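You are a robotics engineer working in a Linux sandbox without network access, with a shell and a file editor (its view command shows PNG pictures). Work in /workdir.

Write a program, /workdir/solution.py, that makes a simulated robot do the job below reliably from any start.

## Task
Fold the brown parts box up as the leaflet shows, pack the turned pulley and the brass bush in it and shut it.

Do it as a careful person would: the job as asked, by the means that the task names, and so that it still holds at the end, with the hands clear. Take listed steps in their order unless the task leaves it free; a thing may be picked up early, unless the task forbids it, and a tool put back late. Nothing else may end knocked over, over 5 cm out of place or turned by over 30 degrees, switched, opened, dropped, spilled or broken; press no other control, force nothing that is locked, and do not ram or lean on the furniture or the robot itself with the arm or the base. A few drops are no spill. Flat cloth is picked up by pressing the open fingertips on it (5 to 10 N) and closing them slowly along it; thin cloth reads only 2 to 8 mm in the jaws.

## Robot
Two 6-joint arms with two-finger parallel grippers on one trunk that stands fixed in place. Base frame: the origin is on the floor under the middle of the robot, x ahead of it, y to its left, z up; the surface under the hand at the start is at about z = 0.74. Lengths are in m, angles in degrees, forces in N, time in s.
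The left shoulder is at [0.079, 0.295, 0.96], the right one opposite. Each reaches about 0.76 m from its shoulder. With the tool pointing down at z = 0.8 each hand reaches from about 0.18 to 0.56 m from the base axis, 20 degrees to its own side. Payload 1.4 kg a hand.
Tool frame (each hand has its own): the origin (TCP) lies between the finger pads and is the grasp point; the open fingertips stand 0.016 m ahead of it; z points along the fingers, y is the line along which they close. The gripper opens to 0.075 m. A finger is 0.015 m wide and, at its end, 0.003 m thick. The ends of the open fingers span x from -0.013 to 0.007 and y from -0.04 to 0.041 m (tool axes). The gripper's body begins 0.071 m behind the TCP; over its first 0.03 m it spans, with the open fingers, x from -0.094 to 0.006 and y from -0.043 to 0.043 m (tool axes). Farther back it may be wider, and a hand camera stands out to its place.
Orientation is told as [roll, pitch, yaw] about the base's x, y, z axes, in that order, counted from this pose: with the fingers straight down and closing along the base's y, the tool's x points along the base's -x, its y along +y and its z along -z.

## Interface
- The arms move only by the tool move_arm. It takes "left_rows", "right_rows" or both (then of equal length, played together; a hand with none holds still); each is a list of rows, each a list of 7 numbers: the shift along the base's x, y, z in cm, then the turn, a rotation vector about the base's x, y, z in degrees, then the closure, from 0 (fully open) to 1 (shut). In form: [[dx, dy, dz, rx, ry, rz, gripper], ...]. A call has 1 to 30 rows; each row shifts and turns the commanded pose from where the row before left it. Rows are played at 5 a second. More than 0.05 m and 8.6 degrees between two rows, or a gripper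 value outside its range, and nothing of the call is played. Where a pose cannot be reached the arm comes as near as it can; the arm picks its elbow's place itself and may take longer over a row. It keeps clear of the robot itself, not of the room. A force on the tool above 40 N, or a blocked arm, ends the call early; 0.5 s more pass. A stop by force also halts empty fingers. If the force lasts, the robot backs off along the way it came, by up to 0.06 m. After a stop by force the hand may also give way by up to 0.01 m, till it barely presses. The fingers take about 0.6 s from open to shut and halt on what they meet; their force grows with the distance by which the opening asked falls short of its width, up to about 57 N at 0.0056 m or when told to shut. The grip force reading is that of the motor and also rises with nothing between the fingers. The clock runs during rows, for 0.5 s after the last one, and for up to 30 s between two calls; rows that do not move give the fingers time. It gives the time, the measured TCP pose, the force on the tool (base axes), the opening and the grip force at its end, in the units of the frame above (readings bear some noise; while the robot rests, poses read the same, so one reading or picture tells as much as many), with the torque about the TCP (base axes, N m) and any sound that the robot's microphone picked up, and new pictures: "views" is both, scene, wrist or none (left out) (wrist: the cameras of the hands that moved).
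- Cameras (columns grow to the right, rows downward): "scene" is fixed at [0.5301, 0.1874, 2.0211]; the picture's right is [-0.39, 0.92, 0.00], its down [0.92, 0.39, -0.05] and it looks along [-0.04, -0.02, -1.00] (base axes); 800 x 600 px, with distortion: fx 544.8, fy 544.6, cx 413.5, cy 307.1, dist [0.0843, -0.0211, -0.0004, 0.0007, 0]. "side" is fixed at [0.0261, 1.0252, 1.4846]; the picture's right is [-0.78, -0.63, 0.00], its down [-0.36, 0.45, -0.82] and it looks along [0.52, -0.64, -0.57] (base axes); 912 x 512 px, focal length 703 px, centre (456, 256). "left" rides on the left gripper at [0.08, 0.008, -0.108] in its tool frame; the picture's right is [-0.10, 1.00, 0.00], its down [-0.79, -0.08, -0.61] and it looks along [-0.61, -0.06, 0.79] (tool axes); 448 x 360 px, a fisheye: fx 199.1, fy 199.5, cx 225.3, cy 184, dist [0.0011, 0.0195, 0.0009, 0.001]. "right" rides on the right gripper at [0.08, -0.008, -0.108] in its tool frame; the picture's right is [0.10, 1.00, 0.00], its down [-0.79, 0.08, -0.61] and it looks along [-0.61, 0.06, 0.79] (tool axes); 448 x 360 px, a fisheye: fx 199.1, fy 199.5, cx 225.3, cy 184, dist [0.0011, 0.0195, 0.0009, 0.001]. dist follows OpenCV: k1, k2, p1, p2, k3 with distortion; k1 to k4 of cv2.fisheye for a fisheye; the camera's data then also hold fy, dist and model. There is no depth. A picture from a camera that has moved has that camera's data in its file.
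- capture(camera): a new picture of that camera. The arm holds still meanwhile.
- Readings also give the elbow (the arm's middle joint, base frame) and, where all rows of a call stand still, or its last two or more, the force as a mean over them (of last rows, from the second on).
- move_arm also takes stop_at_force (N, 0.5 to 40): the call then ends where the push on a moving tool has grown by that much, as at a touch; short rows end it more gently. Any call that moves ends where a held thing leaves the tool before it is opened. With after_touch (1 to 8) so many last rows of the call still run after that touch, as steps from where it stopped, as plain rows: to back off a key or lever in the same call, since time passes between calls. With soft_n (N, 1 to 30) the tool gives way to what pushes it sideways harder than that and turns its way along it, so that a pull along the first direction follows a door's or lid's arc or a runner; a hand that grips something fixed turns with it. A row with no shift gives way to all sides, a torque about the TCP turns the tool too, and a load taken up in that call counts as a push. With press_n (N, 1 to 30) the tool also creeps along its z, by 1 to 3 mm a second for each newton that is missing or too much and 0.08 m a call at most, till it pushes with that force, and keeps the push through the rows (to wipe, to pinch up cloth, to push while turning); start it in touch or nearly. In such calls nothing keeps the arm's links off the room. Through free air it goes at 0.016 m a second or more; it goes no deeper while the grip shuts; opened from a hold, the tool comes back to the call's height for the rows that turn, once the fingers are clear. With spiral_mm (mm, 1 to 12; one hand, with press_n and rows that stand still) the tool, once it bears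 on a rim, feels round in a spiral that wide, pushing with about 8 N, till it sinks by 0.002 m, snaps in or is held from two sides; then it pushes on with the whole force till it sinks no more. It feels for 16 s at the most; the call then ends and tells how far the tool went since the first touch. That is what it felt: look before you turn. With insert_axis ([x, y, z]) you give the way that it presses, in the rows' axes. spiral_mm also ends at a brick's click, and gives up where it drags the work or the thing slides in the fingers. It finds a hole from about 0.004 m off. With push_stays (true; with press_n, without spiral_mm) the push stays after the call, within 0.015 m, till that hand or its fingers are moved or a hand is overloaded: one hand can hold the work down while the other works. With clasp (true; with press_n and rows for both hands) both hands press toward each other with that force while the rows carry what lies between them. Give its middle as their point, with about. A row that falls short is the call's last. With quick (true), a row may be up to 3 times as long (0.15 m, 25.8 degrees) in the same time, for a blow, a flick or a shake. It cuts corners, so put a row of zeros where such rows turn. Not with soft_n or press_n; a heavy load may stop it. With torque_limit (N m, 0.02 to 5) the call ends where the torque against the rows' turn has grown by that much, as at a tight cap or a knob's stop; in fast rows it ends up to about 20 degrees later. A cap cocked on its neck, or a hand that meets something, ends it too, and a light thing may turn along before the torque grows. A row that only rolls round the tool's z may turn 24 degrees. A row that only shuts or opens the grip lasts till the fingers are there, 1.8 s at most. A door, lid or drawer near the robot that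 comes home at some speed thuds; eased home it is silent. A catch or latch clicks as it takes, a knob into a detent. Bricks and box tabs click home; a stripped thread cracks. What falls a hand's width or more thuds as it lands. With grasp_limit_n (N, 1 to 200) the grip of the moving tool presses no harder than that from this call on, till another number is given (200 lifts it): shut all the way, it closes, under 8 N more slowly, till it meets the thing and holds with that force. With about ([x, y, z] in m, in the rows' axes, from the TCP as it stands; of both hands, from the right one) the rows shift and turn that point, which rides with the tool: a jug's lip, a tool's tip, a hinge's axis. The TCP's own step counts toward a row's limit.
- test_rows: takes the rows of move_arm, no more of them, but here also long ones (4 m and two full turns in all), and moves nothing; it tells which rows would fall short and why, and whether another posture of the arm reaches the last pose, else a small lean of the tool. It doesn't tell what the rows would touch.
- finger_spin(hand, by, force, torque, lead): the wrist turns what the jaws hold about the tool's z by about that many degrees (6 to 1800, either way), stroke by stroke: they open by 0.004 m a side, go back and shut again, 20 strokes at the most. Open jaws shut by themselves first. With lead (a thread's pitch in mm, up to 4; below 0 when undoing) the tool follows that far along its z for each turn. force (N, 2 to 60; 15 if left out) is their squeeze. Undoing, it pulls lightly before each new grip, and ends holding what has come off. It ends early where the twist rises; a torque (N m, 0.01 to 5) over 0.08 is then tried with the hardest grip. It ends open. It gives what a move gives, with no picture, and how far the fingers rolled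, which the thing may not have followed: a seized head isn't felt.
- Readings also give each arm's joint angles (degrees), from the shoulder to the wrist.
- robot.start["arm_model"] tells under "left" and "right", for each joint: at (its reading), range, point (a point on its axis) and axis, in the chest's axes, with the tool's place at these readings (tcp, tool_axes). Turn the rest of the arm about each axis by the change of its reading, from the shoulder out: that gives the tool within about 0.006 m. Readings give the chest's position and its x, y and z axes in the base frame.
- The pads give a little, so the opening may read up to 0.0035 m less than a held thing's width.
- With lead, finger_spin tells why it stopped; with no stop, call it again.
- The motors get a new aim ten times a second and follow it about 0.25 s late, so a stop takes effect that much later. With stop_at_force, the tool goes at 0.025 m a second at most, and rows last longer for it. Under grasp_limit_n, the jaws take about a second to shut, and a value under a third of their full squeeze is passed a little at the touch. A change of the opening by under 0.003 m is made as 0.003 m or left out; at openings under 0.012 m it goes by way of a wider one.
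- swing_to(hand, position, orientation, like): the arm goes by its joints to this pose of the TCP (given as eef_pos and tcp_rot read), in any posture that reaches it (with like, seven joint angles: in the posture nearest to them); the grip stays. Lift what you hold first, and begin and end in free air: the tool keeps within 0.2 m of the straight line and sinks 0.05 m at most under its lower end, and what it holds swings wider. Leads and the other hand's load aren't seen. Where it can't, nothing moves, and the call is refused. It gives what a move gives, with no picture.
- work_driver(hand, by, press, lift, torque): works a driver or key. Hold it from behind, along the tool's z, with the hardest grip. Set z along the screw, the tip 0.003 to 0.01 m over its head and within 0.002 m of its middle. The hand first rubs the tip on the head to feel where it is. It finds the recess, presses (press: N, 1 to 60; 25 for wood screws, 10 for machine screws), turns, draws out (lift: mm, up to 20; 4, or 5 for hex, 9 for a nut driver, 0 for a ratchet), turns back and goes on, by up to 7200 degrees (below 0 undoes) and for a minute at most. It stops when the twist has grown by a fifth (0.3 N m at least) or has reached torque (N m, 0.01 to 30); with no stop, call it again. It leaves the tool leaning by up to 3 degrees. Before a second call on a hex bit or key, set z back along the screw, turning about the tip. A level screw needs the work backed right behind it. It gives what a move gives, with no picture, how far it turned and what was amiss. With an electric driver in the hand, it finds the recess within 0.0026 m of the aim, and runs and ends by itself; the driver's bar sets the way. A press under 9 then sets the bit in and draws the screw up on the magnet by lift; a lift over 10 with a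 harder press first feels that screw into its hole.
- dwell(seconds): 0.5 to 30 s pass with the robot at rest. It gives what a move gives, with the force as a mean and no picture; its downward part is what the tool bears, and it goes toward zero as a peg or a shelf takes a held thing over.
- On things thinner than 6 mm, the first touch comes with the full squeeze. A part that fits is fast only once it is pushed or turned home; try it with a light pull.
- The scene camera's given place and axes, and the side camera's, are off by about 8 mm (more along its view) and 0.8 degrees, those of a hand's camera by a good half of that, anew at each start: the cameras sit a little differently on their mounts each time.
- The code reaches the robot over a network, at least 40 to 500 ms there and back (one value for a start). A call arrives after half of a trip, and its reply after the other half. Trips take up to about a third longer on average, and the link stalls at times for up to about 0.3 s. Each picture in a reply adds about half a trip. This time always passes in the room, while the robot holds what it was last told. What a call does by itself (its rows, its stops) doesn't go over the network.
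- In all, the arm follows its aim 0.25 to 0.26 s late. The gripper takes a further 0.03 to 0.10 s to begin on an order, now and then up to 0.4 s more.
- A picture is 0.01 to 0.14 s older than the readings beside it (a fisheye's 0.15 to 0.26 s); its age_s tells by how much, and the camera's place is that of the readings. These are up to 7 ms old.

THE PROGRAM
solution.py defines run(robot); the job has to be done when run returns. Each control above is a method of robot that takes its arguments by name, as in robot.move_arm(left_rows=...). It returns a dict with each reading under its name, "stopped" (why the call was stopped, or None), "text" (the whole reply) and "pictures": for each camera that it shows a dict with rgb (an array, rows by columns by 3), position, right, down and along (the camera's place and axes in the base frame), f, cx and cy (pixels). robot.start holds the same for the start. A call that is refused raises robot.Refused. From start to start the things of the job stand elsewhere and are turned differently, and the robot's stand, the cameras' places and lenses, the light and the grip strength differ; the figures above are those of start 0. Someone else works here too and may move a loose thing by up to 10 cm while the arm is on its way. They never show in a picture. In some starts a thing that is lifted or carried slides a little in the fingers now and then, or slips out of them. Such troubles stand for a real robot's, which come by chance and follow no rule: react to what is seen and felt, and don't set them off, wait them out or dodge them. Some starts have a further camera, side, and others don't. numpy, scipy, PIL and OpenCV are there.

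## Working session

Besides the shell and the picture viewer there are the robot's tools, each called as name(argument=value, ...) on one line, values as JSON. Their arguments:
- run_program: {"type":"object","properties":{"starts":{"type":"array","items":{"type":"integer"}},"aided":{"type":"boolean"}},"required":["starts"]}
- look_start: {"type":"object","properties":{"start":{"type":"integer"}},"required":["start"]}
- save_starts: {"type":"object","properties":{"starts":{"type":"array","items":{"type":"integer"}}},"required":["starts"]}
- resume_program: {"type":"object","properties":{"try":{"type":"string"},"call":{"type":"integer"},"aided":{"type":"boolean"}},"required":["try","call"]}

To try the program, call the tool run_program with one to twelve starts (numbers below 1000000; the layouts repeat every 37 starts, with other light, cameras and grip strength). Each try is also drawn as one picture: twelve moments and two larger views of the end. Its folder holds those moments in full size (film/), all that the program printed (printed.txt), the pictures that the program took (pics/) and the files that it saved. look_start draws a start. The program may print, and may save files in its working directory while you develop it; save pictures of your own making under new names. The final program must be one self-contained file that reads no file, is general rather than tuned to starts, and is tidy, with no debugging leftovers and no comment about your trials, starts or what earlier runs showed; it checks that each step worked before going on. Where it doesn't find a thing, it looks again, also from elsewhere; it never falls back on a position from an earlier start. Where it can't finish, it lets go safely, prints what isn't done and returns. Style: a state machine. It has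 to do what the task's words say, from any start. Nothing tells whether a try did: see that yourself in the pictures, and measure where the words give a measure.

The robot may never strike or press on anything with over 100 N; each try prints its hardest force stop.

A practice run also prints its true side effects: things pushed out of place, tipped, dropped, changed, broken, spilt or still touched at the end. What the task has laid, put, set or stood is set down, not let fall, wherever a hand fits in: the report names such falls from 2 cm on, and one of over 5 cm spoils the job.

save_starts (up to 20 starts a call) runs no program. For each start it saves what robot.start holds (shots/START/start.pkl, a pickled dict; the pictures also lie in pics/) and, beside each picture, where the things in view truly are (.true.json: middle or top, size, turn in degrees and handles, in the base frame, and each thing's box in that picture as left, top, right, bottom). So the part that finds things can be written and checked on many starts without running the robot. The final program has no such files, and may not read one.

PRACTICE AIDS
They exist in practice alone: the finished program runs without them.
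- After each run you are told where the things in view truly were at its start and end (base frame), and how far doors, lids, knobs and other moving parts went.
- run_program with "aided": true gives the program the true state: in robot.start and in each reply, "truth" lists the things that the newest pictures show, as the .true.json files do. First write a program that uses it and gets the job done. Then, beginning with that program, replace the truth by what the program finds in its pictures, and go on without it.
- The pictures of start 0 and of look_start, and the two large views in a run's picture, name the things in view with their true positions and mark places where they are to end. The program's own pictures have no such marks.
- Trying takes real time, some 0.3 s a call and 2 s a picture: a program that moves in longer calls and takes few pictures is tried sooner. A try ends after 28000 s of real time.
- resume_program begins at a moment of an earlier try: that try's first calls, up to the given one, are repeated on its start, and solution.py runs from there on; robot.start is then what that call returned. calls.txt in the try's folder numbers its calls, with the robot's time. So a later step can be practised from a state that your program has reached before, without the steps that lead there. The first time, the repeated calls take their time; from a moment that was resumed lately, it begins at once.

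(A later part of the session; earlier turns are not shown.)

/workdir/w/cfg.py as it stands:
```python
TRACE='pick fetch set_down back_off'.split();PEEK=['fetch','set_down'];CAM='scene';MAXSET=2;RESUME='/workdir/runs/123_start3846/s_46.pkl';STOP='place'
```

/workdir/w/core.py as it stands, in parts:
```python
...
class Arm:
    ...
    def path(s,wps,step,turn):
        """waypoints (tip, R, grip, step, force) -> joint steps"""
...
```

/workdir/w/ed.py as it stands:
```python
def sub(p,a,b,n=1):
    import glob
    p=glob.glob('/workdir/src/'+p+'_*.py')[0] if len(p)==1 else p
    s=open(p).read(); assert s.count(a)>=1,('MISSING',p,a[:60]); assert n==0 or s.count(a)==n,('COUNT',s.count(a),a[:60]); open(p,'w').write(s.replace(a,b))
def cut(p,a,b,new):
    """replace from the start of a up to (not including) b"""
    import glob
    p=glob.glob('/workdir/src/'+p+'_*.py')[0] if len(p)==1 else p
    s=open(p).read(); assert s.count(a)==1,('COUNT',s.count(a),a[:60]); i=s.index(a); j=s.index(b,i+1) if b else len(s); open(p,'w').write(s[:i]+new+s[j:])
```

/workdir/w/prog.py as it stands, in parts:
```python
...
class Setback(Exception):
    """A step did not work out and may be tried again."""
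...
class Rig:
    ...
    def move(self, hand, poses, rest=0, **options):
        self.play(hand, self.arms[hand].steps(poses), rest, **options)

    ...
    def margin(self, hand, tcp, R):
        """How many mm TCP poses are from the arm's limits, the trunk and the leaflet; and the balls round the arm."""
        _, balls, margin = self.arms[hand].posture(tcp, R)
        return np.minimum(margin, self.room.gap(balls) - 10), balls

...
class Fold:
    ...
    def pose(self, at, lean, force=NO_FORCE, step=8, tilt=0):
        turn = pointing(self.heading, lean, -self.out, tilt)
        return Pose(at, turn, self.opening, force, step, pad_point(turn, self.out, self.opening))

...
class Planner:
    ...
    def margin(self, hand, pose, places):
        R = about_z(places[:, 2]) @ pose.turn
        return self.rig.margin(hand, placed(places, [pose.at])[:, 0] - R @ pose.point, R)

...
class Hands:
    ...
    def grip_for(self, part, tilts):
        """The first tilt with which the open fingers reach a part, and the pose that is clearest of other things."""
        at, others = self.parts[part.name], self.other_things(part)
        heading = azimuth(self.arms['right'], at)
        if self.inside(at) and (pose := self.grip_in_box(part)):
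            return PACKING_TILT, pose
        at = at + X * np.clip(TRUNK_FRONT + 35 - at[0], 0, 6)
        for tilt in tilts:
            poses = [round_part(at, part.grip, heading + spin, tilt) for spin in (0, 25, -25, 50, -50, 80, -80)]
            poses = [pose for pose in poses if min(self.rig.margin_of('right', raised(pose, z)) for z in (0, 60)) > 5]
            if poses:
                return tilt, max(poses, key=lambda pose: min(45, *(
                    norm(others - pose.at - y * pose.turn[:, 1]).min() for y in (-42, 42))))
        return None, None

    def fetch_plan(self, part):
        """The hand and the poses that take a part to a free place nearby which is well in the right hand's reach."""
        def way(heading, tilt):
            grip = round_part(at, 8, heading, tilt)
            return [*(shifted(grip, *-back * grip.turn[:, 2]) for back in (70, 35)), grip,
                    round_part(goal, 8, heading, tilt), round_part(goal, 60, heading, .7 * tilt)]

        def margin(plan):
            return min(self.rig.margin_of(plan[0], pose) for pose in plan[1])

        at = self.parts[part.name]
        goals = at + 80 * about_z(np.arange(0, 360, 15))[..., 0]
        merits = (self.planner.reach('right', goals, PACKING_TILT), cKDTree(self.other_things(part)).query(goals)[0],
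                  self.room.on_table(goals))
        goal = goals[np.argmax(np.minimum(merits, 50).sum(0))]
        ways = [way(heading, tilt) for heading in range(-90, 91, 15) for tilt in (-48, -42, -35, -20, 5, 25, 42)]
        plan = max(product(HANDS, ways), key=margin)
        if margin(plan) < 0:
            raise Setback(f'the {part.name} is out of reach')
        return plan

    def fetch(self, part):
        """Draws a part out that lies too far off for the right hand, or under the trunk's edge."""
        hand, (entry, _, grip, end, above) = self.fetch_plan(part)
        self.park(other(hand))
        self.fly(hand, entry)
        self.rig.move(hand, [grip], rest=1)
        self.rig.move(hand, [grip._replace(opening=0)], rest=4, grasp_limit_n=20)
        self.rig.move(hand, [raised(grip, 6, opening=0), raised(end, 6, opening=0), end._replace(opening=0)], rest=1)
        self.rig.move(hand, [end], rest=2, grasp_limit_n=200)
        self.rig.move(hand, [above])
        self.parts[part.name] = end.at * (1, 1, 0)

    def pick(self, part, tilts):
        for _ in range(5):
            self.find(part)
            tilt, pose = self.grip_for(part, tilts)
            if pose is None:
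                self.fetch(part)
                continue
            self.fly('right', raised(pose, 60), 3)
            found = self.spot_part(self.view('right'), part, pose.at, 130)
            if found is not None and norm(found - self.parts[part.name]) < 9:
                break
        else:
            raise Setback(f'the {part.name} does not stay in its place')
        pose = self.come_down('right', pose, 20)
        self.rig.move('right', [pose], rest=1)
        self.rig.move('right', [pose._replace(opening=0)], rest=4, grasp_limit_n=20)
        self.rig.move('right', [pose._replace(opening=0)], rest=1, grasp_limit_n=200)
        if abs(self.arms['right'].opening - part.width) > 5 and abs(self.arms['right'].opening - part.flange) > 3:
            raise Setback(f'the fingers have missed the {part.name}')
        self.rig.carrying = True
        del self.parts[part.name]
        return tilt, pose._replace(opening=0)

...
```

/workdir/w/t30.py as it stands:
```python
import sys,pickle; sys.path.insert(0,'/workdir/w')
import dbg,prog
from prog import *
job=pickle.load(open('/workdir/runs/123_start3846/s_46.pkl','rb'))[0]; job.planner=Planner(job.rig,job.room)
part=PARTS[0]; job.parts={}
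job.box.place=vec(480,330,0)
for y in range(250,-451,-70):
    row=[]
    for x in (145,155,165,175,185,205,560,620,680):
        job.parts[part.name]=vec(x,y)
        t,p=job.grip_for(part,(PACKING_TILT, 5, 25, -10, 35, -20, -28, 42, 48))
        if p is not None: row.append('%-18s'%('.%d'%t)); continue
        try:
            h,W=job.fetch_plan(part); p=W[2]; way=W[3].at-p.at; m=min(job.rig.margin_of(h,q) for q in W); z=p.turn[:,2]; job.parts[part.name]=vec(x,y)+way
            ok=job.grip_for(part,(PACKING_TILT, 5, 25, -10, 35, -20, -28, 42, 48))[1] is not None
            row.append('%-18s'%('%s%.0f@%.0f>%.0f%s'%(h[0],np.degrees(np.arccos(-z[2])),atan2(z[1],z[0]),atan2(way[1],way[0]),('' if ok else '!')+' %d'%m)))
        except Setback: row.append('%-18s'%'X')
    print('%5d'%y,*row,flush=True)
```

```bash
cd /workdir; cat > /tmp/e5.py <<'E'
import sys; sys.path.insert(0,'/workdir/w')
from ed import *
sub('h',"for tilt in (-48, -42, -35, -20, 5, 25, 42)]","for tilt in (-34, -20, 5, 25, 42)]")
sub('h',"        if margin(plan) < 0:","        if margin(plan) < -8:")
sub('h',"""        self.rig.move(hand, [grip], rest=1)
        self.rig.move(hand, [grip._replace(opening=0)], rest=4, grasp_limit_n=20)
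""","""        self.close_on(hand, part, grip, 20)
""")
sub('h',"""        self.rig.move('right', [pose], rest=1)
        self.rig.move('right', [pose._replace(opening=0)], rest=4, grasp_limit_n=20)
        self.rig.move('right', [pose._replace(opening=0)], rest=1, grasp_limit_n=200)
        if abs(self.arms['right'].opening - part.width) > 5 and abs(self.arms['right'].opening - part.flange) > 3:
            raise Setback(f'the fingers have missed the {part.name}')
""","""        self.close_on('right', part, pose, 200)
""")
sub('h',"    def fetch_plan(self, part):","""    def close_on(self, hand, part, pose, squeeze):
        self.rig.move(hand, [pose], rest=1)
        self.rig.move(hand, [pose._replace(opening=0)], rest=4, grasp_limit_n=20)
        self.rig.move(hand, [pose._replace(opening=0)], rest=1, grasp_limit_n=squeeze)
        if abs(self.arms[hand].opening - part.width) > 5 and abs(self.arms[hand].opening - part.flange) > 3:
            raise Setback(f'the fingers have missed the {part.name}')

    def fetch_plan(self, part):""")
E
python3 /tmp/e5.py; ./build; python3 w/t30.py | cut -c1-120; awk 'length>120' src/*.py; sed -i 's/MAXSET=2/MAXSET=0/' w/cfg.py
```

```text
  250 l34@180>0! -4      l34@180>-15 5      l34@180>-15 11     l34@165>-30 13     l34@165>-30 17     l34@165>-45 32     
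  180 l34@180>0 -4       l34@180>0 5        l34@180>0 11       l34@165>0 13       l34@165>0 17       l34@165>-15 32     
  110 l34@180>0 -4       l34@180>0 5        l34@180>0 11       .-28               .-28               .-28               
   40 l34@180>0 -4       l34@180>0 5        l34@180>0 11       .-28               .-28               .-20               
  -30 l34@180>0 -4       l34@180>15 5       l34@180>15 11      .-28               .-28               .-28               
 -100 l34@180>15 -4      l34@180>15 5       r34@180>15 11      .-28               .-28               .-28               
 -170 r34@180>15 -4      r34@180>15 5       r34@180>15 11      .-28               .-28               .-20               
 -240 r34@180>0 -4       r34@180>15 5       r34@180>15 11      .-28               .-28               .-28               
 -310 r34@180>0 -4       r34@180>0 5        r34@180>0 11       .-28               .-28               .-28               
 -380 r34@180>15 -4      r34@180>15 5       r34@180>15 11      .-28               .-28               .-28               
 -450 r34@180>75! -4     r34@180>75 5       r34@180>75 11      .-28               .-28               .-28               
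```

resume_program(try="123_start3846", call=46, aided=true)

```text
start 3846: the program ran to its end; ended at 201 s after 45 calls; force stops 0; side effects: none; picture: runs/127_start3846/film.png
truly, at the start (base frame, m): brown parts box middle [0.384, 0.216, 0.741], turned 42.0 degrees; turned pulley middle [0.222, -0.009, 0.748], turned -163.0 degrees; brown parts box inside top [0.383, 0.217, 0.743], turned 42.0 degrees; brass bush middle [0.395, -0.088, 0.749], turned -38.0 degrees; brown parts box back wall middle [0.323, 0.283, 0.741], turned to -0.0 degrees (shut 90.0, open 0.0); brown parts box left back ear middle [0.236, 0.199, 0.741], turned to 0.0 degrees (shut 90.0, open 0.0); brown parts box lid middle [0.265, 0.346, 0.741], turned to -0.0 degrees (shut 90.0, open 0.0); brown parts box left side middle [0.295, 0.134, 0.741], turned to -0.0 degrees (shut 90.0, open 0.0); brown parts box left lid wing middle [0.184, 0.275, 0.741], turned to 0.0 degrees (shut 90.0, open 0.0); brown parts box right back ear middle [0.414, 0.362, 0.741], turned to 0.0 degrees (shut 90.0, open 0.0); brown parts box front wall middle [0.446, 0.149, 0.741], turned to -0.0 degrees (shut 90.0, open 0.0); brown parts box right side middle [0.473, 0.297, 0.741], turned to -0.0 degrees (shut 90.0, open 0.0); brown parts box right lid wing middle [0.343, 0.421, 0.741], turned to 0.0 degrees (shut 90.0, open 0.0); brown parts box left front ear middle [0.355, 0.07, 0.741], turned to -0.0 degrees (shut 90.0, open 0.0); brown parts box lid flap middle [0.211, 0.405, 0.741], turned to -0.0 degrees (shut 90.0, open 0.0); brown parts box wall top middle [0.468, 0.125, 0.741], turned to -0.0 degrees (shut 90.0, open 0.0)
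truly, at the end (base frame, m): brown parts box middle [0.384, 0.216, 0.741], turned 42.0 degrees; turned pulley middle [0.559, -0.225, 0.748], turned 142.0 degrees; brown parts box inside top [0.383, 0.217, 0.743], turned 42.0 degrees; brass bush middle [0.52, -0.293, 0.749], turned -72.0 degrees; brown parts box lid flap middle [0.211, 0.405, 0.741], turned to -0.0 degrees (shut 90.0, open 0.0); brown parts box lid middle [0.265, 0.346, 0.741], turned to -0.0 degrees (shut 90.0, open 0.0); brown parts box right lid wing middle [0.343, 0.421, 0.741], turned to 0.0 degrees (shut 90.0, open 0.0); brown parts box left lid wing middle [0.184, 0.275, 0.741], turned to 0.0 degrees (shut 90.0, open 0.0); brown parts box back wall middle [0.323, 0.283, 0.741], turned to -0.0 degrees (shut 90.0, open 0.0); brown parts box right back ear middle [0.414, 0.362, 0.741], turned to 0.0 degrees (shut 90.0, open 0.0); brown parts box left back ear middle [0.236, 0.199, 0.741], turned to 0.0 degrees (shut 90.0, open 0.0); brown parts box right side middle [0.473, 0.297, 0.741], turned to -0.0 degrees (shut 90.0, open 0.0); brown parts box inner wall middle [0.489, 0.101, 0.741], turned to -0.0 degrees (shut 90.0, open 0.0); brown parts box left front ear middle [0.355, 0.07, 0.741], turned to -0.0 degrees (shut 90.0, open 0.0); brown parts box left side middle [0.295, 0.134, 0.741], turned to -0.0 degrees (shut 90.0, open 0.0); brown parts box wall top middle [0.468, 0.125, 0.741], turned to -0.0 degrees (shut 90.0, open 0.0)
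truly, parts that move: brown parts box back wall turns from 90 (shut) to 0 (open) degrees: -0 at the start, -0 to -0 on the way, -0 at the end; brown parts box left back ear turns from 90 (shut) to 0 (open) degrees: 0 at the start, 0 to 0 on the way, 0 at the end; brown parts box lid turns from 90 (shut) to 0 (open) degrees: -0 at the start, -0 to -0 on the way, -0 at the end; brown parts box left side turns from 90 (shut) to 0 (open) degrees: -0 at the start, -0 to -0 on the way, -0 at the end; brown parts box left lid wing turns from 90 (shut) to 0 (open) degrees: 0 at the start, 0 to 0 on the way, 0 at the end; brown parts box right back ear turns from 90 (shut) to 0 (open) degrees: 0 at the start, 0 to 0 on the way, 0 at the end; brown parts box front wall turns from 90 (shut) to 0 (open) degrees: -0 at the start, -0 to -0 on the way, -0 at the end; brown parts box right side turns from 90 (shut) to 0 (open) degrees: -0 at the start, -0 to -0 on the way, -0 at the end
The box is folded, packed and shut.
```

```bash
cd /workdir; cut -c1-200 runs/127_start3846/out.txt | head -30
```

```text
  46  108.1 ===== clear
  46  108.1 pick pulley (15,5,25,-10,35,-20,-28,42,48)
  49  122.1  spot v1 pulley OK 0.52 [165.5 61.6] err [-7.5 -1.4]
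  49  122.1  fetch pulley
  58  143.6   TRUE fetch [384.0 216.0 42.5]   p[257.0 63.0 8.0] b[395.0 -88.0 9.0]
  61  151.4  spot v2 pulley OK 0.72 [251.1 58.7] err [-5.9 -4.3]
  63  154.5  spot v3 pulley OK 0.76 [249.5 61.8] err [-7.5 -1.2]
  67  162.8 set_down pulley [251.6 58.9 4.0] [550.0 -230.0 4.0] 30
  74  174.2  TRUE set_down    p[559.0 -225.0 8.0] b[395.0 -88.0 9.0]
  74  174.2 pick bush (15,5,25,-10,35,-20,-28,42,48)
  77  178.4  spot v4 bush OK 0.53 [386.8 -93.4] err [-8.2 -5.4]
  79  181.5  spot v5 bush OK 0.75 [386.0 -92.5] err [-9.0 -4.5]
  83  190.6 set_down bush [390.2 -93.3 8.5] [510.0 -300.0 8.5] 30
  90  200.4  TRUE set_down    p[559.0 -225.0 8.0] b[520.0 -293.0 9.0]
  90  200.4 ===== place
  91  200.4 TRUE stop   
  91  200.4 END setbacks {} real 62 s cpu 11 s
```

```bash
cd /workdir; cat > /tmp/e6.py <<'E'
import sys; sys.path.insert(0,'/workdir/w')
from ed import *
sub('h',"""        at = at + X * np.clip(TRUNK_FRONT + 35 - at[0], 0, 6)
        for tilt in tilts:
""","""        at = at + X * np.clip(TRUNK_FRONT + 35 - at[0], 0, 6)
        for tilt in tilts if at[0] - part.flange / 2 > TRUNK_FRONT else ():
""")
E
python3 /tmp/e6.py; ./build; sed -n '/===== pack/,/===== check_lid/p' runs/123_start3811/out.txt | cut -c1-170; sed -n '/===== back_wall/,/===== pack/p' runs/123_start3844/out.txt | cut -c1-170; grep -h HOLD runs/123_*/out.txt runs/119_*/out.txt | awk '{print $4,$8,$9,$10}' | sort | column -c 200
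```

```text
 528 1189.5 ===== pack
 531 1200.2 locate v95 r OK  m134 c0.01 s0.01 [353.2 -64.4 0.2] mv [-2.6 -4.2 -0.0] err [6.2 -2.4 0.3]
 534 1204.6 spot v96 pulley OK 0.77 [542.8 -236.9] err [10.8 4.1]
 534 1204.6 pick pulley (15,5,22)
 537 1208.3  spot v97 pulley OK 0.83 [544.3 -236.0] err [12.3 5.0]
 539 1211.0  spot v98 pulley OK 0.76 [543.2 -235.8] err [11.2 5.2]
 543 1218.6 set_down pulley [545.2 -234.5 4.0] [317.2 -61.5 7.0] 80
 550 1230.7  TRUE set_down   lfe90 bw38 l0 p[306.0 -63.0 11.0] b[565.0 -306.0 9.0]
 553 1234.8 spot v99 pulley OK 0.73 [314.0 -62.2] err [8.0 0.8]
 556 1238.0 locate v100 r OK  m134 c0.06 s0.00 [353.6 -63.1 0.5] mv [0.4 1.3 0.3] err [6.6 -1.1 0.6]
 559 1243.2 spot v101 bush OK 0.68 [577.8 -301.9] err [12.8 4.1]
 559 1243.2 pick bush (15,5,22)
 562 1245.9  spot v102 bush OK 0.70 [577.3 -302.2] err [12.3 3.8]
 564 1248.4  spot v103 bush OK 0.70 [579.8 -301.6] err [14.8 4.4]
 568 1257.7 set_down bush [580.5 -301.4 8.5] [383.6 -59.9 11.5] 80
 570 1261.6  STOPPED stopped in row 7 (right hand): the held thing left the tool; the commanded pose is now the measured one
 570 1261.6 SETBACK the part slipped out of the fingers @ enter:1768 pack:2058 set_down:1712 move:902 play:878
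 571 1261.6 TRUE setback    p[306.0 -63.0 11.0] b[480.0 -234.0 9.0]
 571 1261.6 back_off
 578 1271.5 ===== pack
 581 1275.8 locate v104 r OK  m127 c0.06 s0.00 [353.3 -62.5 0.5] mv [-0.3 0.7 0.0] err [6.3 -0.5 0.6]
 584 1280.0 spot v105 bush none 0.00 [350.2 -249.7] err [-129.8 -15.7]
 586 1283.0 spot v106 bush OK 0.55 [491.5 -229.1] err [11.5 4.9]
 586 1283.0 pick bush (15,5,22)
 589 1286.2  spot v107 bush OK 0.61 [490.6 -230.4] err [10.6 3.6]
 591 1288.8  spot v108 bush OK 0.68 [491.7 -230.3] err [11.7 3.7]
 595 1298.1 set_down bush [492.6 -229.8 8.5] [383.2 -59.2 11.5] 80
 602 1309.6  TRUE set_down    p[306.0 -63.0 11.0] b[370.0 -63.0 12.0]
 605 1313.3 spot v109 bush OK 0.57 [380.6 -59.0] err [10.6 4.0]
 605 1313.3 ===== check_lid
 458 1025.3 ===== back_wall
 461 1032.9  locate v83 r OK  m122 c0.00 s0.00 [352.2 -62.1 -0.7] mv [-1.7 -0.8 -0.1] err [0.2 -1.1 0.2]
 463 1037.7 SETBACK the right hand has no hold on the box @ enter:1768 back_wall:2033 hold_wall_top:1997 hold:1480
 464 1037.7 TRUE setback [350.0 -47.0 -1.2]  
 464 1037.7 back_off
 471 1048.4 ===== back_wall
 473 1052.8 locate v84 l OK  m204 c0.00 s0.00 [350.9 -47.6 -1.2] mv [-1.3 14.4 -0.5] err [0.9 -0.6 -0.0] | fl51 | T fl999
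 476 1064.1  locate v85 r OK  m122 c0.01 s0.00 [350.7 -47.0 -0.9] mv [-0.3 0.6 0.3] err [0.7 -0.0 0.3]
 478 1069.2  HOLD back_wall [0.0 -59.0 61.0] [-1.9 -1.2 -1.7] op 5.3
 478 1069.2 raise_back_wall
 480 1072.0  locate v86 l OK  m161 c0.01 s0.00 [350.7 -45.9 -1.4] mv [0.0 1.2 -0.5] err [0.7 0.1 -0.1]
 491 1102.6  TRUE raise_back_wall [351.0 -43.0 -1.3]  bw83 l8
 498 1123.7 locate v87 l OK  m196 c0.00 s0.00 [349.8 -43.1 -1.9] mv [-0.9 2.7 -0.5] err [-0.2 -1.1 -0.8] | bw39 l2 fl50 | T bw40 fl52
 498 1123.7 ===== packbash: column: command not found
```

```bash
cd /workdir; for d in runs/123_*; do echo -n "${d:14} "; awk '/===== roll/{r=1} /===== wings/{r=0} r&&/seat_tabs/{printf "\n   seat:"; k=0} r&&/ go r/&&k<99{k++; for(i=1;i<=NF;i++){if($i=="miss")z=$(i+3); if($i=="op"){o=$(i+1);f=$(i+2)}}; sub(/\]/,"",z); if(k>=3&&k<=7&&seen) printf " %s%s(z%s)",o,f,z} /seat_tabs/{seen=1} r&&/click/{printf " CLICK@%d",k+1}' $d/out.txt; echo; done | grep -v "^$"
```

```text
3811 
   seat: 22.5/2(z5.7) 17.8/0(z5.7) 13.9/0(z4.1) 8.8/26(z3.6) 8.8/26(z3.7) CLICK@15
3817 
   seat: 22.4/4(z3.0) 19.4/12(z3.3) 15.6/11(z3.6) 9.1/9(z3.3) 8.4/52(z3.4)
   seat: 21.9/0(z-1.6) 17.9/0(z-2.4) 13.9/1(z-3.2) 9.1/8(z-3.2) 8.4/52(z-3.2) CLICK@11
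3820 
   seat: 22.0/2(z4.3) 18.6/6(z4.4) 15.6/17(z5.1) 9.1/10(z4.4) 8.4/57(z4.5) CLICK@15
3832 
   seat: 22.7/7(z3.6) 20.2/18(z4.1) 16.5/16(z5.4) 8.8/31(z4.2) 8.8/31(z4.1) CLICK@14
3834 
   seat: 22.0/1(z5.6) 17.7/0(z6.0) 13.8/0(z6.0) 9.0/10(z6.0) 8.5/60(z6.1)
   seat: 22.2/0(z-0.7) 18.2/0(z-1.2) 14.3/0(z-0.9) 8.8/28(z-0.8) 8.8/28(z-0.8)
   seat: 21.7/0(z-1.6) 17.7/0(z-1.7) 13.8/0(z-2.9) 9.0/10(z-2.8) 8.3/60(z-2.7)
   seat: 21.7/0(z-0.9) 17.7/0(z-1.0) 13.8/0(z-1.2) 9.2/10(z-1.5) 8.5/60(z-1.6)
   seat: 21.7/0(z-1.8) 17.7/0(z-1.9) 13.8/0(z-1.8) 9.2/10(z-1.1) 8.5/60(z-1.1) CLICK@12
3836 
   seat: 23.3/10(z2.7) 20.9/18(z3.2) 15.0/11(z2.8) 9.1/9(z2.8) 8.4/51(z2.8) CLICK@18
3838 
   seat: 23.6/15(z3.2) 20.3/20(z4.9) 16.6/17(z5.3) 8.9/30(z4.6) 8.9/30(z4.5) CLICK@13
3839 
   seat: 22.1/2(z6.2) 19.0/10(z6.5) 15.4/11(z6.8) 9.1/9(z5.7) 8.3/55(z5.7)
   seat: 22.2/0(z-2.0) 18.2/0(z-2.0) 14.2/0(z-2.2) 8.8/22(z-2.1) 8.8/23(z-2.0) CLICK@14
3844 
   seat: 23.5/12(z5.8) 18.0/0(z5.1) 13.9/0(z5.4) 8.6/27(z5.0) 8.6/27(z5.0) CLICK@15
3845 
   seat: 21.8/2(z10.0) 19.1/14(z10.1) 16.4/18(z10.7) 9.4/10(z10.1) 8.6/59(z10.1) CLICK@18
3846 
3847 
   seat: 23.2/12(z4.2) 19.2/12(z4.5) 15.6/16(z5.8) 9.2/9(z4.6) 8.4/54(z4.6)
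   seat: 22.4/0(z-3.0) 18.4/0(z-3.0) 14.4/0(z-2.9) 8.8/21(z-3.2) 8.8/22(z-3.0) CLICK@13
```

```bash
cd /workdir && cat w/cfg.py && cat w/cfg_full.py && cat build && cat w/dryall && wc -l src/*.py && ls runs | tail -15
```

```text
TRACE='pick fetch set_down back_off'.split();PEEK=['fetch','set_down'];CAM='scene';MAXSET=0;RESUME='/workdir/runs/123_start3846/s_46.pkl';STOP='place'
TRACE='push_blank carry_box poke fold_over turn_ear pick set_down back_off raise_back_wall tuck seat_tabs'.split()
PEEK='poke turn_ear fold_over raise_back_wall set_down tuck'.split()
GO=('shut','roll'); PEEKGO=()
CAM='scene'
MAXSET=6
def patch(dbg):
    import prog
    dbg.traced(prog.Job,'hold',after=lambda s,res,hand,pose,*a,**k: pose.at[2]>50 and dbg.log('HOLD',dbg.STATE['state'],pose.at,s.tip(hand)-pose.at,'op',s.arms[hand].opening),quiet=True)
#!/bin/bash
# ./build        -> dev stub (w/dbg.py + w/cfg.py drive w/prog.py);  ./build final -> clean file
cd /workdir; cat src/[a-y]_*.py > w/prog.py
if [ "$1" = final ]; then cp w/prog.py solution.py; else printf "import sys\nsys.path.insert(0, '/workdir/w')\ndef run(robot):\n    import dbg\n    dbg.run(robot)\n" > solution.py; fi
#!/bin/bash
cd /workdir; (python3 w/dry2.py $(seq 0 2 36) > /tmp/d1 2>&1 & python3 w/dry2.py $(seq 1 2 35) > /tmp/d2 2>&1; wait; sort -n /tmp/d1 /tmp/d2 | sed -E "s/'//g; s/ +/ /g" | cut -c1-230 | head -${1:-14})
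   205 src/a_base.py
   211 src/b_arm.py
   216 src/c_view.py
   185 src/d_track.py
   166 src/e_rig.py
   192 src/f_poses.py
   213 src/g_plan.py
   385 src/h_hands.py
   425 src/j_job.py
  2198 total
123_start3817
123_start3820
123_start3832
123_start3834
123_start3836
123_start3838
123_start3839
123_start3844
123_start3845
123_start3846
123_start3847
124_start3846
125_start3846
126_start3846
127_start3846
```

```bash
cd /workdir && cp w/cfg_full.py w/cfg.py && ./build && time w/dryall 40
```

```text
1 LOW l body turn_ear:1628 ears:1913 -4; l body turn_ear:1631 ears:1913 -4;
2 LOW l body turn_ear:1628 ears:1913 -3; l body turn_ear:1631 ears:1913 -3;
5 LOW l body turn_ear:1628 ears:1913 -4; l body turn_ear:1631 ears:1913 -4;
9 LOW r body turn_ear:1628 ears:1913 -4; r body turn_ear:1631 ears:1913 -4;
11 LOW l body turn_ear:1628 ears:1913 -4; l body turn_ear:1631 ears:1913 -4;
13 LOW r body turn_ear:1628 ears:1913 -3; r body turn_ear:1631 ears:1913 -3;
14 LOW r body turn_ear:1628 ears:1913 -4; r body turn_ear:1631 ears:1913 -4;
19 LOW l body turn_ear:1628 ears:1913 -4; l body turn_ear:1631 ears:1913 -4;
26 LOW r body turn_ear:1628 ears:1913 -4; r body turn_ear:1631 ears:1913 -4;
28 LOW r body turn_ear:1628 ears:1913 -4; r body turn_ear:1631 ears:1913 -4;
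29 LEAFLET 8 [360. -80. 0.] carries 4
29 LOW l leaflet turn_ear:1626 ears:1913 -12; l body turn_ear:1628 ears:1913 -3; l body turn_ear:1631 ears:1913 -3; r body set_down:1761 pack:2103 -5;
31 LOW l body turn_ear:1628 ears:1913 -4; l body turn_ear:1631 ears:1913 -4;
32 LEAFLET -3 [385. 0. -90.] carries 6
32 LOW r body turn_ear:1628 ears:1913 -3; r body turn_ear:1631 ears:1913 -3;
35 LOW r body turn_ear:1628 ears:1913 -4; r body turn_ear:1631 ears:1913 -4;
real	6m44.576s
user	11m56.531s
sys	0m33.329s
```

```bash
cd /workdir && cat src/a_base.py src/b_arm.py
```

```text
"""Fold the brown parts box, pack the pulley and the bush in it and shut it.

Lengths are in mm, angles in degrees and forces in N. "World" is the robot's base frame with z counted from the
table top. The box frame lies in the middle of the box's bottom: X across it, Y toward the lid, Z up.
"""
from collections import Counter, namedtuple
from contextlib import suppress
from copy import copy
from itertools import product

import cv2
import numpy as np
from scipy import ndimage
from scipy.spatial import cKDTree

HANDS = ('left', 'right')
TABLE_TOP = np.array([0, 0, 740.])
X, Y, Z = np.eye(3)


class Setback(Exception):
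    """A step did not work out and may be tried again."""


class NoWay(Setback):
    """A hand cannot get to a pose."""


# ---------------------------------------------------------------- geometry

def vec(x, y, z=0.):
    return np.array([x, y, z], float)


def sin(degrees):
    return np.sin(np.radians(degrees))


def cos(degrees):
    return np.cos(np.radians(degrees))


def atan2(y, x):
    return np.degrees(np.arctan2(y, x))


def wrap(degrees):
    return (degrees + 180) % 360 - 180


def norm(v):
    return np.sqrt(np.sum(np.square(v), -1))


def dot(a, b):
    return np.sum(a * b, -1)


def cross(a, b):
    return a[..., [1, 2, 0]] * b[..., [2, 0, 1]] - a[..., [2, 0, 1]] * b[..., [1, 2, 0]]


def rotation(turn):
    """The matrix of a rotation vector."""
    return cv2.Rodrigues(np.radians(turn))[0]


def turn_of(R):
    """The rotation vector of a matrix."""
    w = vec(R[2, 1] - R[1, 2], R[0, 2] - R[2, 0], R[1, 0] - R[0, 1]) / 2
    size = norm(w)
    if size < 1e-3:
        return np.degrees(w if np.trace(R) > 0 else cv2.Rodrigues(R)[0].ravel())
    return w / size * atan2(size, (np.trace(R) - 1) / 2)


def about_z(yaw):
    c, s = cos(yaw), sin(yaw)
    return np.stack([c, -s, 0 * c, s, c, 0 * c, 0 * c, 0 * c, 0 * c + 1], -1).reshape(np.shape(yaw) + (3, 3))


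def nearest_rotation(M):
    u, _, v = np.linalg.svd(np.array(M, float))
    return u @ v


def placed(places, points):
    """Where points (n, 3) of the box frame are when the box is at places (..., 3), each x, y and yaw."""
    places = np.asarray(places)
    return points @ about_z(places[..., 2]).swapaxes(-1, -2) + (places * (1, 1, 0))[..., None, :]


def distance(places, goal):
    """How far places are from a goal, with a degree counted as 2.5 mm."""
    offset = places - goal
    return np.hypot(norm(offset[..., :2]), 2.5 * wrap(offset[..., 2]))


def way_between(start, end, count):
    return start + np.linspace(0, 1, count)[:, None] * vec(*(end - start)[:2], wrap(end[2] - start[2]))


def grid(*axes):
    return np.stack(np.meshgrid(*axes, indexing='ij'), -1).reshape(-1, len(axes)).astype(float)


def span(half, step):
    return np.arange(-half, half + step / 2, step)


def sweep(start, end, step):
    """Even values from start to end that lie no more than a step apart."""
    return np.linspace(start, end, int(abs(end - start) / step) + 2)


def other(hand):
    return HANDS[hand == 'left']


# ---------------------------------------------------------------- the box

CARD = 3.
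Panel = namedtuple('Panel', 'parent hinge out outline')


def die_cut():
    """The panels of the flat blank: parent, middle of the hinge, direction away from it and outline."""
    def whole(half):
        return half + [(-x, y) for x, y in half[::-1]]

    panels = {
        'bottom': (None, (0, 0), (0, 1), whole([(91.5, -61.5), (91.5, 61.5)])),
        'front wall': ('bottom', (0, -61.5), (0, -1), whole([(93, -61.5), (93, -119.6)])),
        'wall top': ('front wall', (0, -119.6), (0, -1), whole([(89, -119.6), (89, -126.4)])),
        'inner wall': ('wall top', (0, -126.4), (0, -1), whole([
            (88.7, -126.4), (86, -183.6), (68, -183.6), (66, -187), (35, -187), (33, -183.6)])),
        'back wall': ('bottom', (0, 61.5), (0, 1), whole([(93, 61.5), (93, 119.6)])),
        'lid': ('back wall', (0, 119.6), (0, 1), whole([(87, 119.6), (87, 232.5)])),
        'flap': ('lid', (0, 232.5), (0, 1), whole([(82, 232.5), (70.5, 282.5)]))}
    ear = np.array([(94.7, 58.3), (147.7, 58.3), (147.7, 99.5), (137.6, 118.5), (94.7, 118.5)])
    side = np.array([(91.5, -58.3), (149.7, -58.3), (149.7, 58.3), (91.5, 58.3)])
    wing = np.array([(87, 125.2), (97.4, 128.1), (108.8, 135.7), (121, 151.3), (131.1, 169.4), (136.8, 183.5),
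                     (136.8, 207), (87, 226.2)])
    for name, sx in zip(HANDS, (-1, 1)):
        panels[name + ' side'] = 'bottom', (91.5 * sx, 0), (sx, 0), side * (sx, 1)
        panels[name + ' wing'] = 'lid', (87 * sx, 191), (sx, 0), wing * (sx, 1)
        for end, sy in ('front', -1), ('back', 1):
            panels[f'{name} {end} ear'] = name + ' side', (121 * sx, 58.3 * sy), (0, sy), ear * (sx, sy)
    return {name: Panel(parent, vec(*hinge, CARD / 2), vec(*out), np.array(outline, float))
            for name, (parent, hinge, out, outline) in panels.items()}


PANELS = die_cut()
NAMES = list(PANELS)
BLANK_CORNER = np.array([-200, -240])
BLANK_MIDDLE = vec(0, 45)


def draw_blank():
    """A map of the flat blank with 1 mm cells that holds each panel's number, or -1."""
    cells = np.full((580, 400), -1, np.int32)
    for number, panel in enumerate(PANELS.values()):
        cv2.fillPoly(cells, [np.rint(panel.outline - BLANK_CORNER).astype(np.int32)], number)
    return cells


BLANK = draw_blank()


def on_blank(cells, points):
    """What a map of the flat blank holds at these points."""
    column, row = np.moveaxis(np.rint(points[..., :2] - BLANK_CORNER).astype(int), -1, 0)
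    return cells[np.clip(row, 0, len(cells) - 1), np.clip(column, 0, cells.shape[1] - 1)]


def panel_frame(name, angles):
    """The rotation and shift that take a panel from the flat blank to its folded place."""
    R, shift = np.eye(3), np.zeros(3)
    while name != 'bottom':
        panel = PANELS[name]
        if angles.get(name):
            fold = rotation(cross(panel.out, Z) * angles[name])
            R, shift = fold @ R, fold @ (shift - panel.hinge) + panel.hinge
        name = panel.parent
    return R, shift


def folded(name, points, angles):
    """Where points of a panel, given on the flat blank, are with the hinges at these angles."""
    R, shift = panel_frame(name, angles)
    return np.asarray(points, float) @ R.T + shift


def card_points(angles, step=20):
    """Points spread over the whole card."""
    flat = grid(np.linspace(-146, 146, 300 // step + 1), np.linspace(-182, 280, 470 // step + 1), [CARD / 2])
    owner = on_blank(BLANK, flat)
    return np.vstack([folded(name, flat[owner == number], angles) for number, name in enumerate(NAMES)])


def springs_back_to(held):
    """The angle at which a crease stays after it was held at a larger one."""
    return max(0., .65 * (held - 11.4))


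# ---------------------------------------------------------------- the arms

DOWN = np.diag([-1., 1, -1])
FULL_OPENING = 75.2
TIP = vec(-2, 0, 16)
NO_FORCE = np.zeros(3)

# A waypoint: the tool's `point` goes to `at` in steps of `step` and exerts `force` there.
Pose = namedtuple('Pose', 'at turn opening force step point', defaults=(None, NO_FORCE, 30, TIP))
Step = namedtuple('Step', 'joints opening force point')

# Balls (x, y, z, radius) round the hand's outermost parts in the tool frame, then the radii of those round the arm.
HAND_BALLS = np.array([
    (-2, 0, 8, 6), (-37, 10, -43, 5), (-37, -10, -43, 5), (2, 68, -54, 4), (2, -68, -54, 4), (-95, 58, -61, 5),
    (-95, -58, -61, 5), (-66, 68, -56, 3), (-66, -68, -56, 3), (-49, 0, -157, 34), (96, 0, -118, 7),
    (33, 0, -120, 7), (-35, 0, -198, 39), (-95, 0, -104, 7), (-2, 0, -25, 6)], float)
RADII = np.r_[HAND_BALLS[:, 3], 33, 36, 50, 38, 36, 83]
TRUNK_FRONT, TRUNK_BOTTOM, TRUNK_TOP = 158, 45, 149


def pointing(heading, lean=0, toward=X, tilt=0):
    """Fingers down, the camera behind them as seen along `heading`; then they are swung by `lean` toward a
    direction and by `tilt` toward the heading."""
    ahead = vec(cos(heading), sin(heading))
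    return rotation(cross(ahead, Z) * tilt) @ rotation(cross(toward, Z) * lean) @ about_z(heading) @ DOWN


def pad_point(turn, toward, opening):
    """The lowest corner of the pad of the finger that lies in that direction, in the tool frame."""
    return TIP + vec(5 * np.clip(-turn[2, 0] / .1, 0, 1), np.sign(turn[:, 1] @ toward) * opening / 2)


def in_world(place, pose):
    R = about_z(place[2])
    return pose._replace(at=R @ pose.at + vec(*place[:2]), turn=R @ pose.turn, force=R @ pose.force)


def stated_camera(picture):
    axes = nearest_rotation([picture[axis] for axis in ('right', 'down', 'along')]).T
    return np.array(picture['position']) * 1e3 - TABLE_TOP, axes


class Arm:
    """One arm: its kinematics with calibrated errors, and what it was last told."""

    # Joint offsets 6, sag 3, backlash 6, camera turn 3 and shift 3, mount tilt 2 and shift 3, link lengths 2.
    ERROR_SPREAD = np.r_[1, 1, 1, 2, 2, 2, .1, .15, .6, [.1] * 6, [.45] * 3, 2, 2, 4, .6, .6, 2, 2, 2, 1.5, 1.5]
    USUAL_ERRORS = np.r_[[0] * 6, .03, 0, .4, -.15, -.05, -.03, -.06, -.1, -.08, [0] * 13]
    STIFFNESS = np.radians([80e3, 80e3, 80e3, 10e3, 10e3, 10e3])
    FRICTION_LAG = np.array([.35, 1.2, .8, .75, .75, .62])
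    DROOP = np.array([.1, .15, .1, 0, 0, .1])
    JOINTS = [0, 1, 3, 4, 5, 6]
    SHOULDER, UPPER_ARM, FOREARM, WRIST, WRIST_IN_TOOL = 20, 264, 252, 74, vec(-44, 0, -167)

    def __init__(self, hand, start):
        model = start['arm_model'][hand]
        chest = np.array(start['chest position']) * 1e3 - TABLE_TOP
        self.hand = hand
        self.zero = np.array(model['at'])[self.JOINTS]
        self.low, self.high = np.array(model['range'])[self.JOINTS].T
        self.points = np.array(model['point'])[self.JOINTS] * 1e3 + chest
        self.axes = np.array(model['axis'])[self.JOINTS]
        self.axes /= norm(self.axes)[:, None]
        self.tcp = np.array(model['tcp']) * 1e3 + chest, nearest_rotation(np.transpose(model['tool_axes']))
        self.root = vec(*self.points[0, :2], self.points[1, 2])
        self.zero_angles = self.unfold(*self.tcp)[0]
        self.signs = np.sign([self.unfold(*self.chain(self.zero + nudge)[:2])[0] @ nudge - self.zero_angles @ nudge
                              for nudge in np.eye(6)])
        self.errors = self.USUAL_ERRORS.copy()
        self.joints, self.backlash = self.zero.copy(), np.zeros(6)
        self.read(start)
        self.aim = Step(self.joints, FULL_OPENING, NO_FORCE, TIP)
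        self.forget_command()
        (eye, axes), (position, R) = stated_camera(start['pictures'][hand]), self.reading
        self.mount, self.table_colours = (R.T @ (eye - position), R.T @ axes), []

    def chain(self, joints):
        """Nominal TCP position and orientation, with the joints' axes and points."""
        R, shift, axes, points = np.eye(3), np.zeros(3), np.empty((6, 3)), np.empty((6, 3))
        for i in range(6):
            axes[i], points[i] = R @ self.axes[i], R @ self.points[i] + shift
            R = R @ rotation(self.axes[i] * (joints[i] - self.zero[i]))
            shift = points[i] - R @ self.points[i]
        return R @ self.tcp[0] + shift, R @ self.tcp[1], axes, points

    def true(self, joints, backlash=0, errors=None):
        """The same with the calibrated errors."""
        errors = self.errors if errors is None else errors
        _, R, axes, points = self.chain(joints)
        centres = np.array([points[1:3].mean(0), points[2:4].mean(0), points[4], points[5] + 20 * R[:, 2]])
        weights = np.array([11.8, 9.8, 4.4, 10.8])
        bend = errors[:6] + errors[9:15] * backlash
        for i in 1, 2, 3:
            bend[i] += errors[5 + i] * axes[i] @ cross(Z, weights[i - 1:] @ (centres[i - 1:] - points[i])) / 1e3
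        tcp, R, axes, points = self.chain(joints + bend)
        tcp = tcp + errors[26:] / (self.UPPER_ARM, self.FOREARM) @ np.diff(points[1:4], axis=0)
        tilt = rotation(vec(*errors[21:23]))
        return tilt @ (tcp - points[0]) + points[0] + errors[23:26], tilt @ R, axes, points

    def camera(self, joints, backlash, errors=None):
        errors = self.errors if errors is None else errors
        tcp, R = self.true(joints, backlash, errors)[:2]
        return tcp + R @ (self.mount[0] + errors[18:21]), R @ self.mount[1] @ rotation(errors[15:18])

    def solve(self, tcp, R, joints, model, rounds=40):
        """Joint angles near the given ones for a TCP pose, and by how much they miss it."""
        for _ in range(rounds):
            now, R_now, axes, points = model(joints)
            miss = np.r_[tcp - now, 200 * np.radians(turn_of(R @ R_now.T))]
            if norm(miss) < .03:
                break
            J = np.hstack([cross(axes, now - points), 200 * axes]).T
            change = np.degrees(J.T @ np.linalg.solve(J @ J.T + 20 * np.eye(6), miss))
            joints = np.clip(joints + change * min(1, 23 / abs(change).max()), self.low + 1.2, self.high - 1.2)
        return joints, norm(miss)

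    def unfold(self, tcp, R):
        """Closed-form posture for TCP poses (..., 3): its angles, the balls round the arm and the reach to spare."""
        along = R[..., 2]
        wrist = tcp + R @ self.WRIST_IN_TOOL
        azimuth = atan2(wrist[..., 1] - self.root[1], wrist[..., 0] - self.root[0])
        outward, sideways = about_z(azimuth)[..., 0], about_z(azimuth)[..., 1]
        pitch = atan2(dot(along, outward), -along[..., 2])
        forward = outward * cos(pitch)[..., None] + Z * sin(pitch)[..., None]
        link = cross(forward, -sideways)
        knuckle, shoulder = wrist - self.WRIST * link, self.root + self.SHOULDER * outward
        line = knuckle - shoulder
        a, b, c = self.UPPER_ARM, self.FOREARM, np.clip(norm(line), 30, self.UPPER_ARM + self.FOREARM - .1)
        slope = atan2(line[..., 2], dot(line, outward))
        upper = slope + np.degrees(np.arccos((a * a + c * c - b * b) / (2 * a * c)))
        lower = slope - np.degrees(np.arccos((b * b + c * c - a * a) / (2 * b * c)))
        angles = np.stack([azimuth, upper, upper - lower, lower - pitch,
                           atan2(dot(along, sideways), dot(along, link)),
                           atan2(dot(R[..., 1], forward), -dot(R[..., 0], forward))], -1)
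        forearm = outward * cos(lower)[..., None] + Z * sin(lower)[..., None]
        arm = [*(knuckle + down * link + ahead * forward for down, ahead in ((87, 66), (55, 63), (2, 3))),
               *(knuckle - back * forearm + up * cross(forearm, sideways)
                 for back, up in ((51, 19), (105, 29), (229, 42)))]
        hand = tcp[..., None, :] + HAND_BALLS[:, :3] @ R.swapaxes(-1, -2)
        return angles, np.concatenate([hand, np.stack(arm, -2)], -2), a + b - norm(line)

    def posture(self, tcp, R):
        """Joint angles for TCP poses, the balls round the arm, and how many mm it is from its limits and the trunk."""
        angles, balls, spare = self.unfold(tcp, R)
        joints = self.zero + self.signs * (angles - self.zero_angles) - self.errors[:6]
        slack = np.minimum(joints - self.low, self.high - joints).min(-1)
        ahead, beyond = balls[..., 0] - TRUNK_FRONT, np.maximum(balls[..., 2] - TRUNK_TOP, TRUNK_BOTTOM - balls[..., 2])
        trunk = np.hypot(np.maximum(ahead, 0), np.maximum(beyond, 0)) + np.minimum(np.maximum(ahead, beyond), 0)
        return joints, balls, np.minimum(np.minimum(spare, 3 * (slack - 2)), (trunk - RADII).min(-1) - 6)

    def joints_for(self, pose, near=None):
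        tcp = pose.at - pose.turn @ pose.point
        near = np.clip(self.posture(tcp, pose.turn)[0], self.low, self.high) if near is None else near
        joints, miss = self.solve(tcp, pose.turn, near, self.true)
        if miss > 6:
            raise NoWay(f'the {self.hand} hand cannot reach {np.rint(pose.at)}')
        return joints

    def read(self, reply):
        roll, pitch, yaw = reply[self.hand + '_tcp_rot']
        self.reading = (np.array(reply[self.hand + '_eef_pos']) * 1e3 - TABLE_TOP,
                        rotation(Z * yaw) @ rotation(Y * pitch) @ rotation(X * roll) @ DOWN)
        joints = np.array(reply[self.hand + '_joint angles'])[self.JOINTS]
        finer = self.solve(*self.reading, joints, self.chain, 5)[0]
        joints = finer if abs(finer - joints).max() < 1.2 else joints
        self.backlash = np.clip(self.backlash + (joints - self.joints) / .25, -1, 1)
        self.joints, self.opening = joints, reply[self.hand + '_opening'] * 1e3

    def forget_command(self):
        """The robot counts the next rows from where the arm is."""
        self.command, self.heading_on = self.reading, np.zeros(6)

    def measured(self, point=TIP):
        tcp, R = self.true(self.joints, self.backlash)[:2]
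        return Pose(tcp + R @ point, R, self.opening, point=point)

    def aimed(self, point=TIP):
        tcp, R = self.true(self.aim.joints)[:2]
        return Pose(tcp + R @ point, R, self.aim.opening, point=point)

    def steps(self, poses, last=None):
        """Straight moves through world poses, cut into steps of one row each."""
        last, steps = last or self.aim, []
        for pose in poses:
            tcp, R = self.true(last.joints)[:2]
            at, turn, force, opening = tcp + R @ pose.point, turn_of(pose.turn @ R.T), last.force, pose.opening
            needed = norm(pose.at - at) / pose.step, norm(turn) / 7.5, norm(pose.force - force) / 4
            count = np.ceil(max(*needed, 1) - .01)
            for part in np.arange(1, count + 1) / count:
                between = pose._replace(at=at + (pose.at - at) * part, turn=rotation(turn * part) @ R)
                last = Step(self.joints_for(between, last.joints), last.opening if opening is None else opening,
                            force + (pose.force - force) * part, pose.point)
                steps.append(last)
        return steps

    def row(self, step):
        """The shift (cm) and turn for a step; the command leads it by what friction and the force take."""
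        self.heading_on = np.clip(self.heading_on + (step.joints - self.aim.joints) / .1, -1, 1)
        self.aim = step
        tcp, R, axes, points = self.chain(step.joints)
        torque = cross(axes, tcp + R @ step.point - points) @ step.force
        lead = self.heading_on * self.FRICTION_LAG - self.DROOP + torque / self.STIFFNESS
        before, self.command = self.command, self.chain(step.joints + lead)[:2]
        return np.r_[(self.command[0] - before[0]) / 10, turn_of(self.command[1] @ before[1].T)]


def gap_between(balls, other_balls):
    """The least distance between two arms."""
    return (norm(balls[..., :, None, :] - other_balls[..., None, :, :]) - RADII[:, None] - RADII).min((-1, -2))
```

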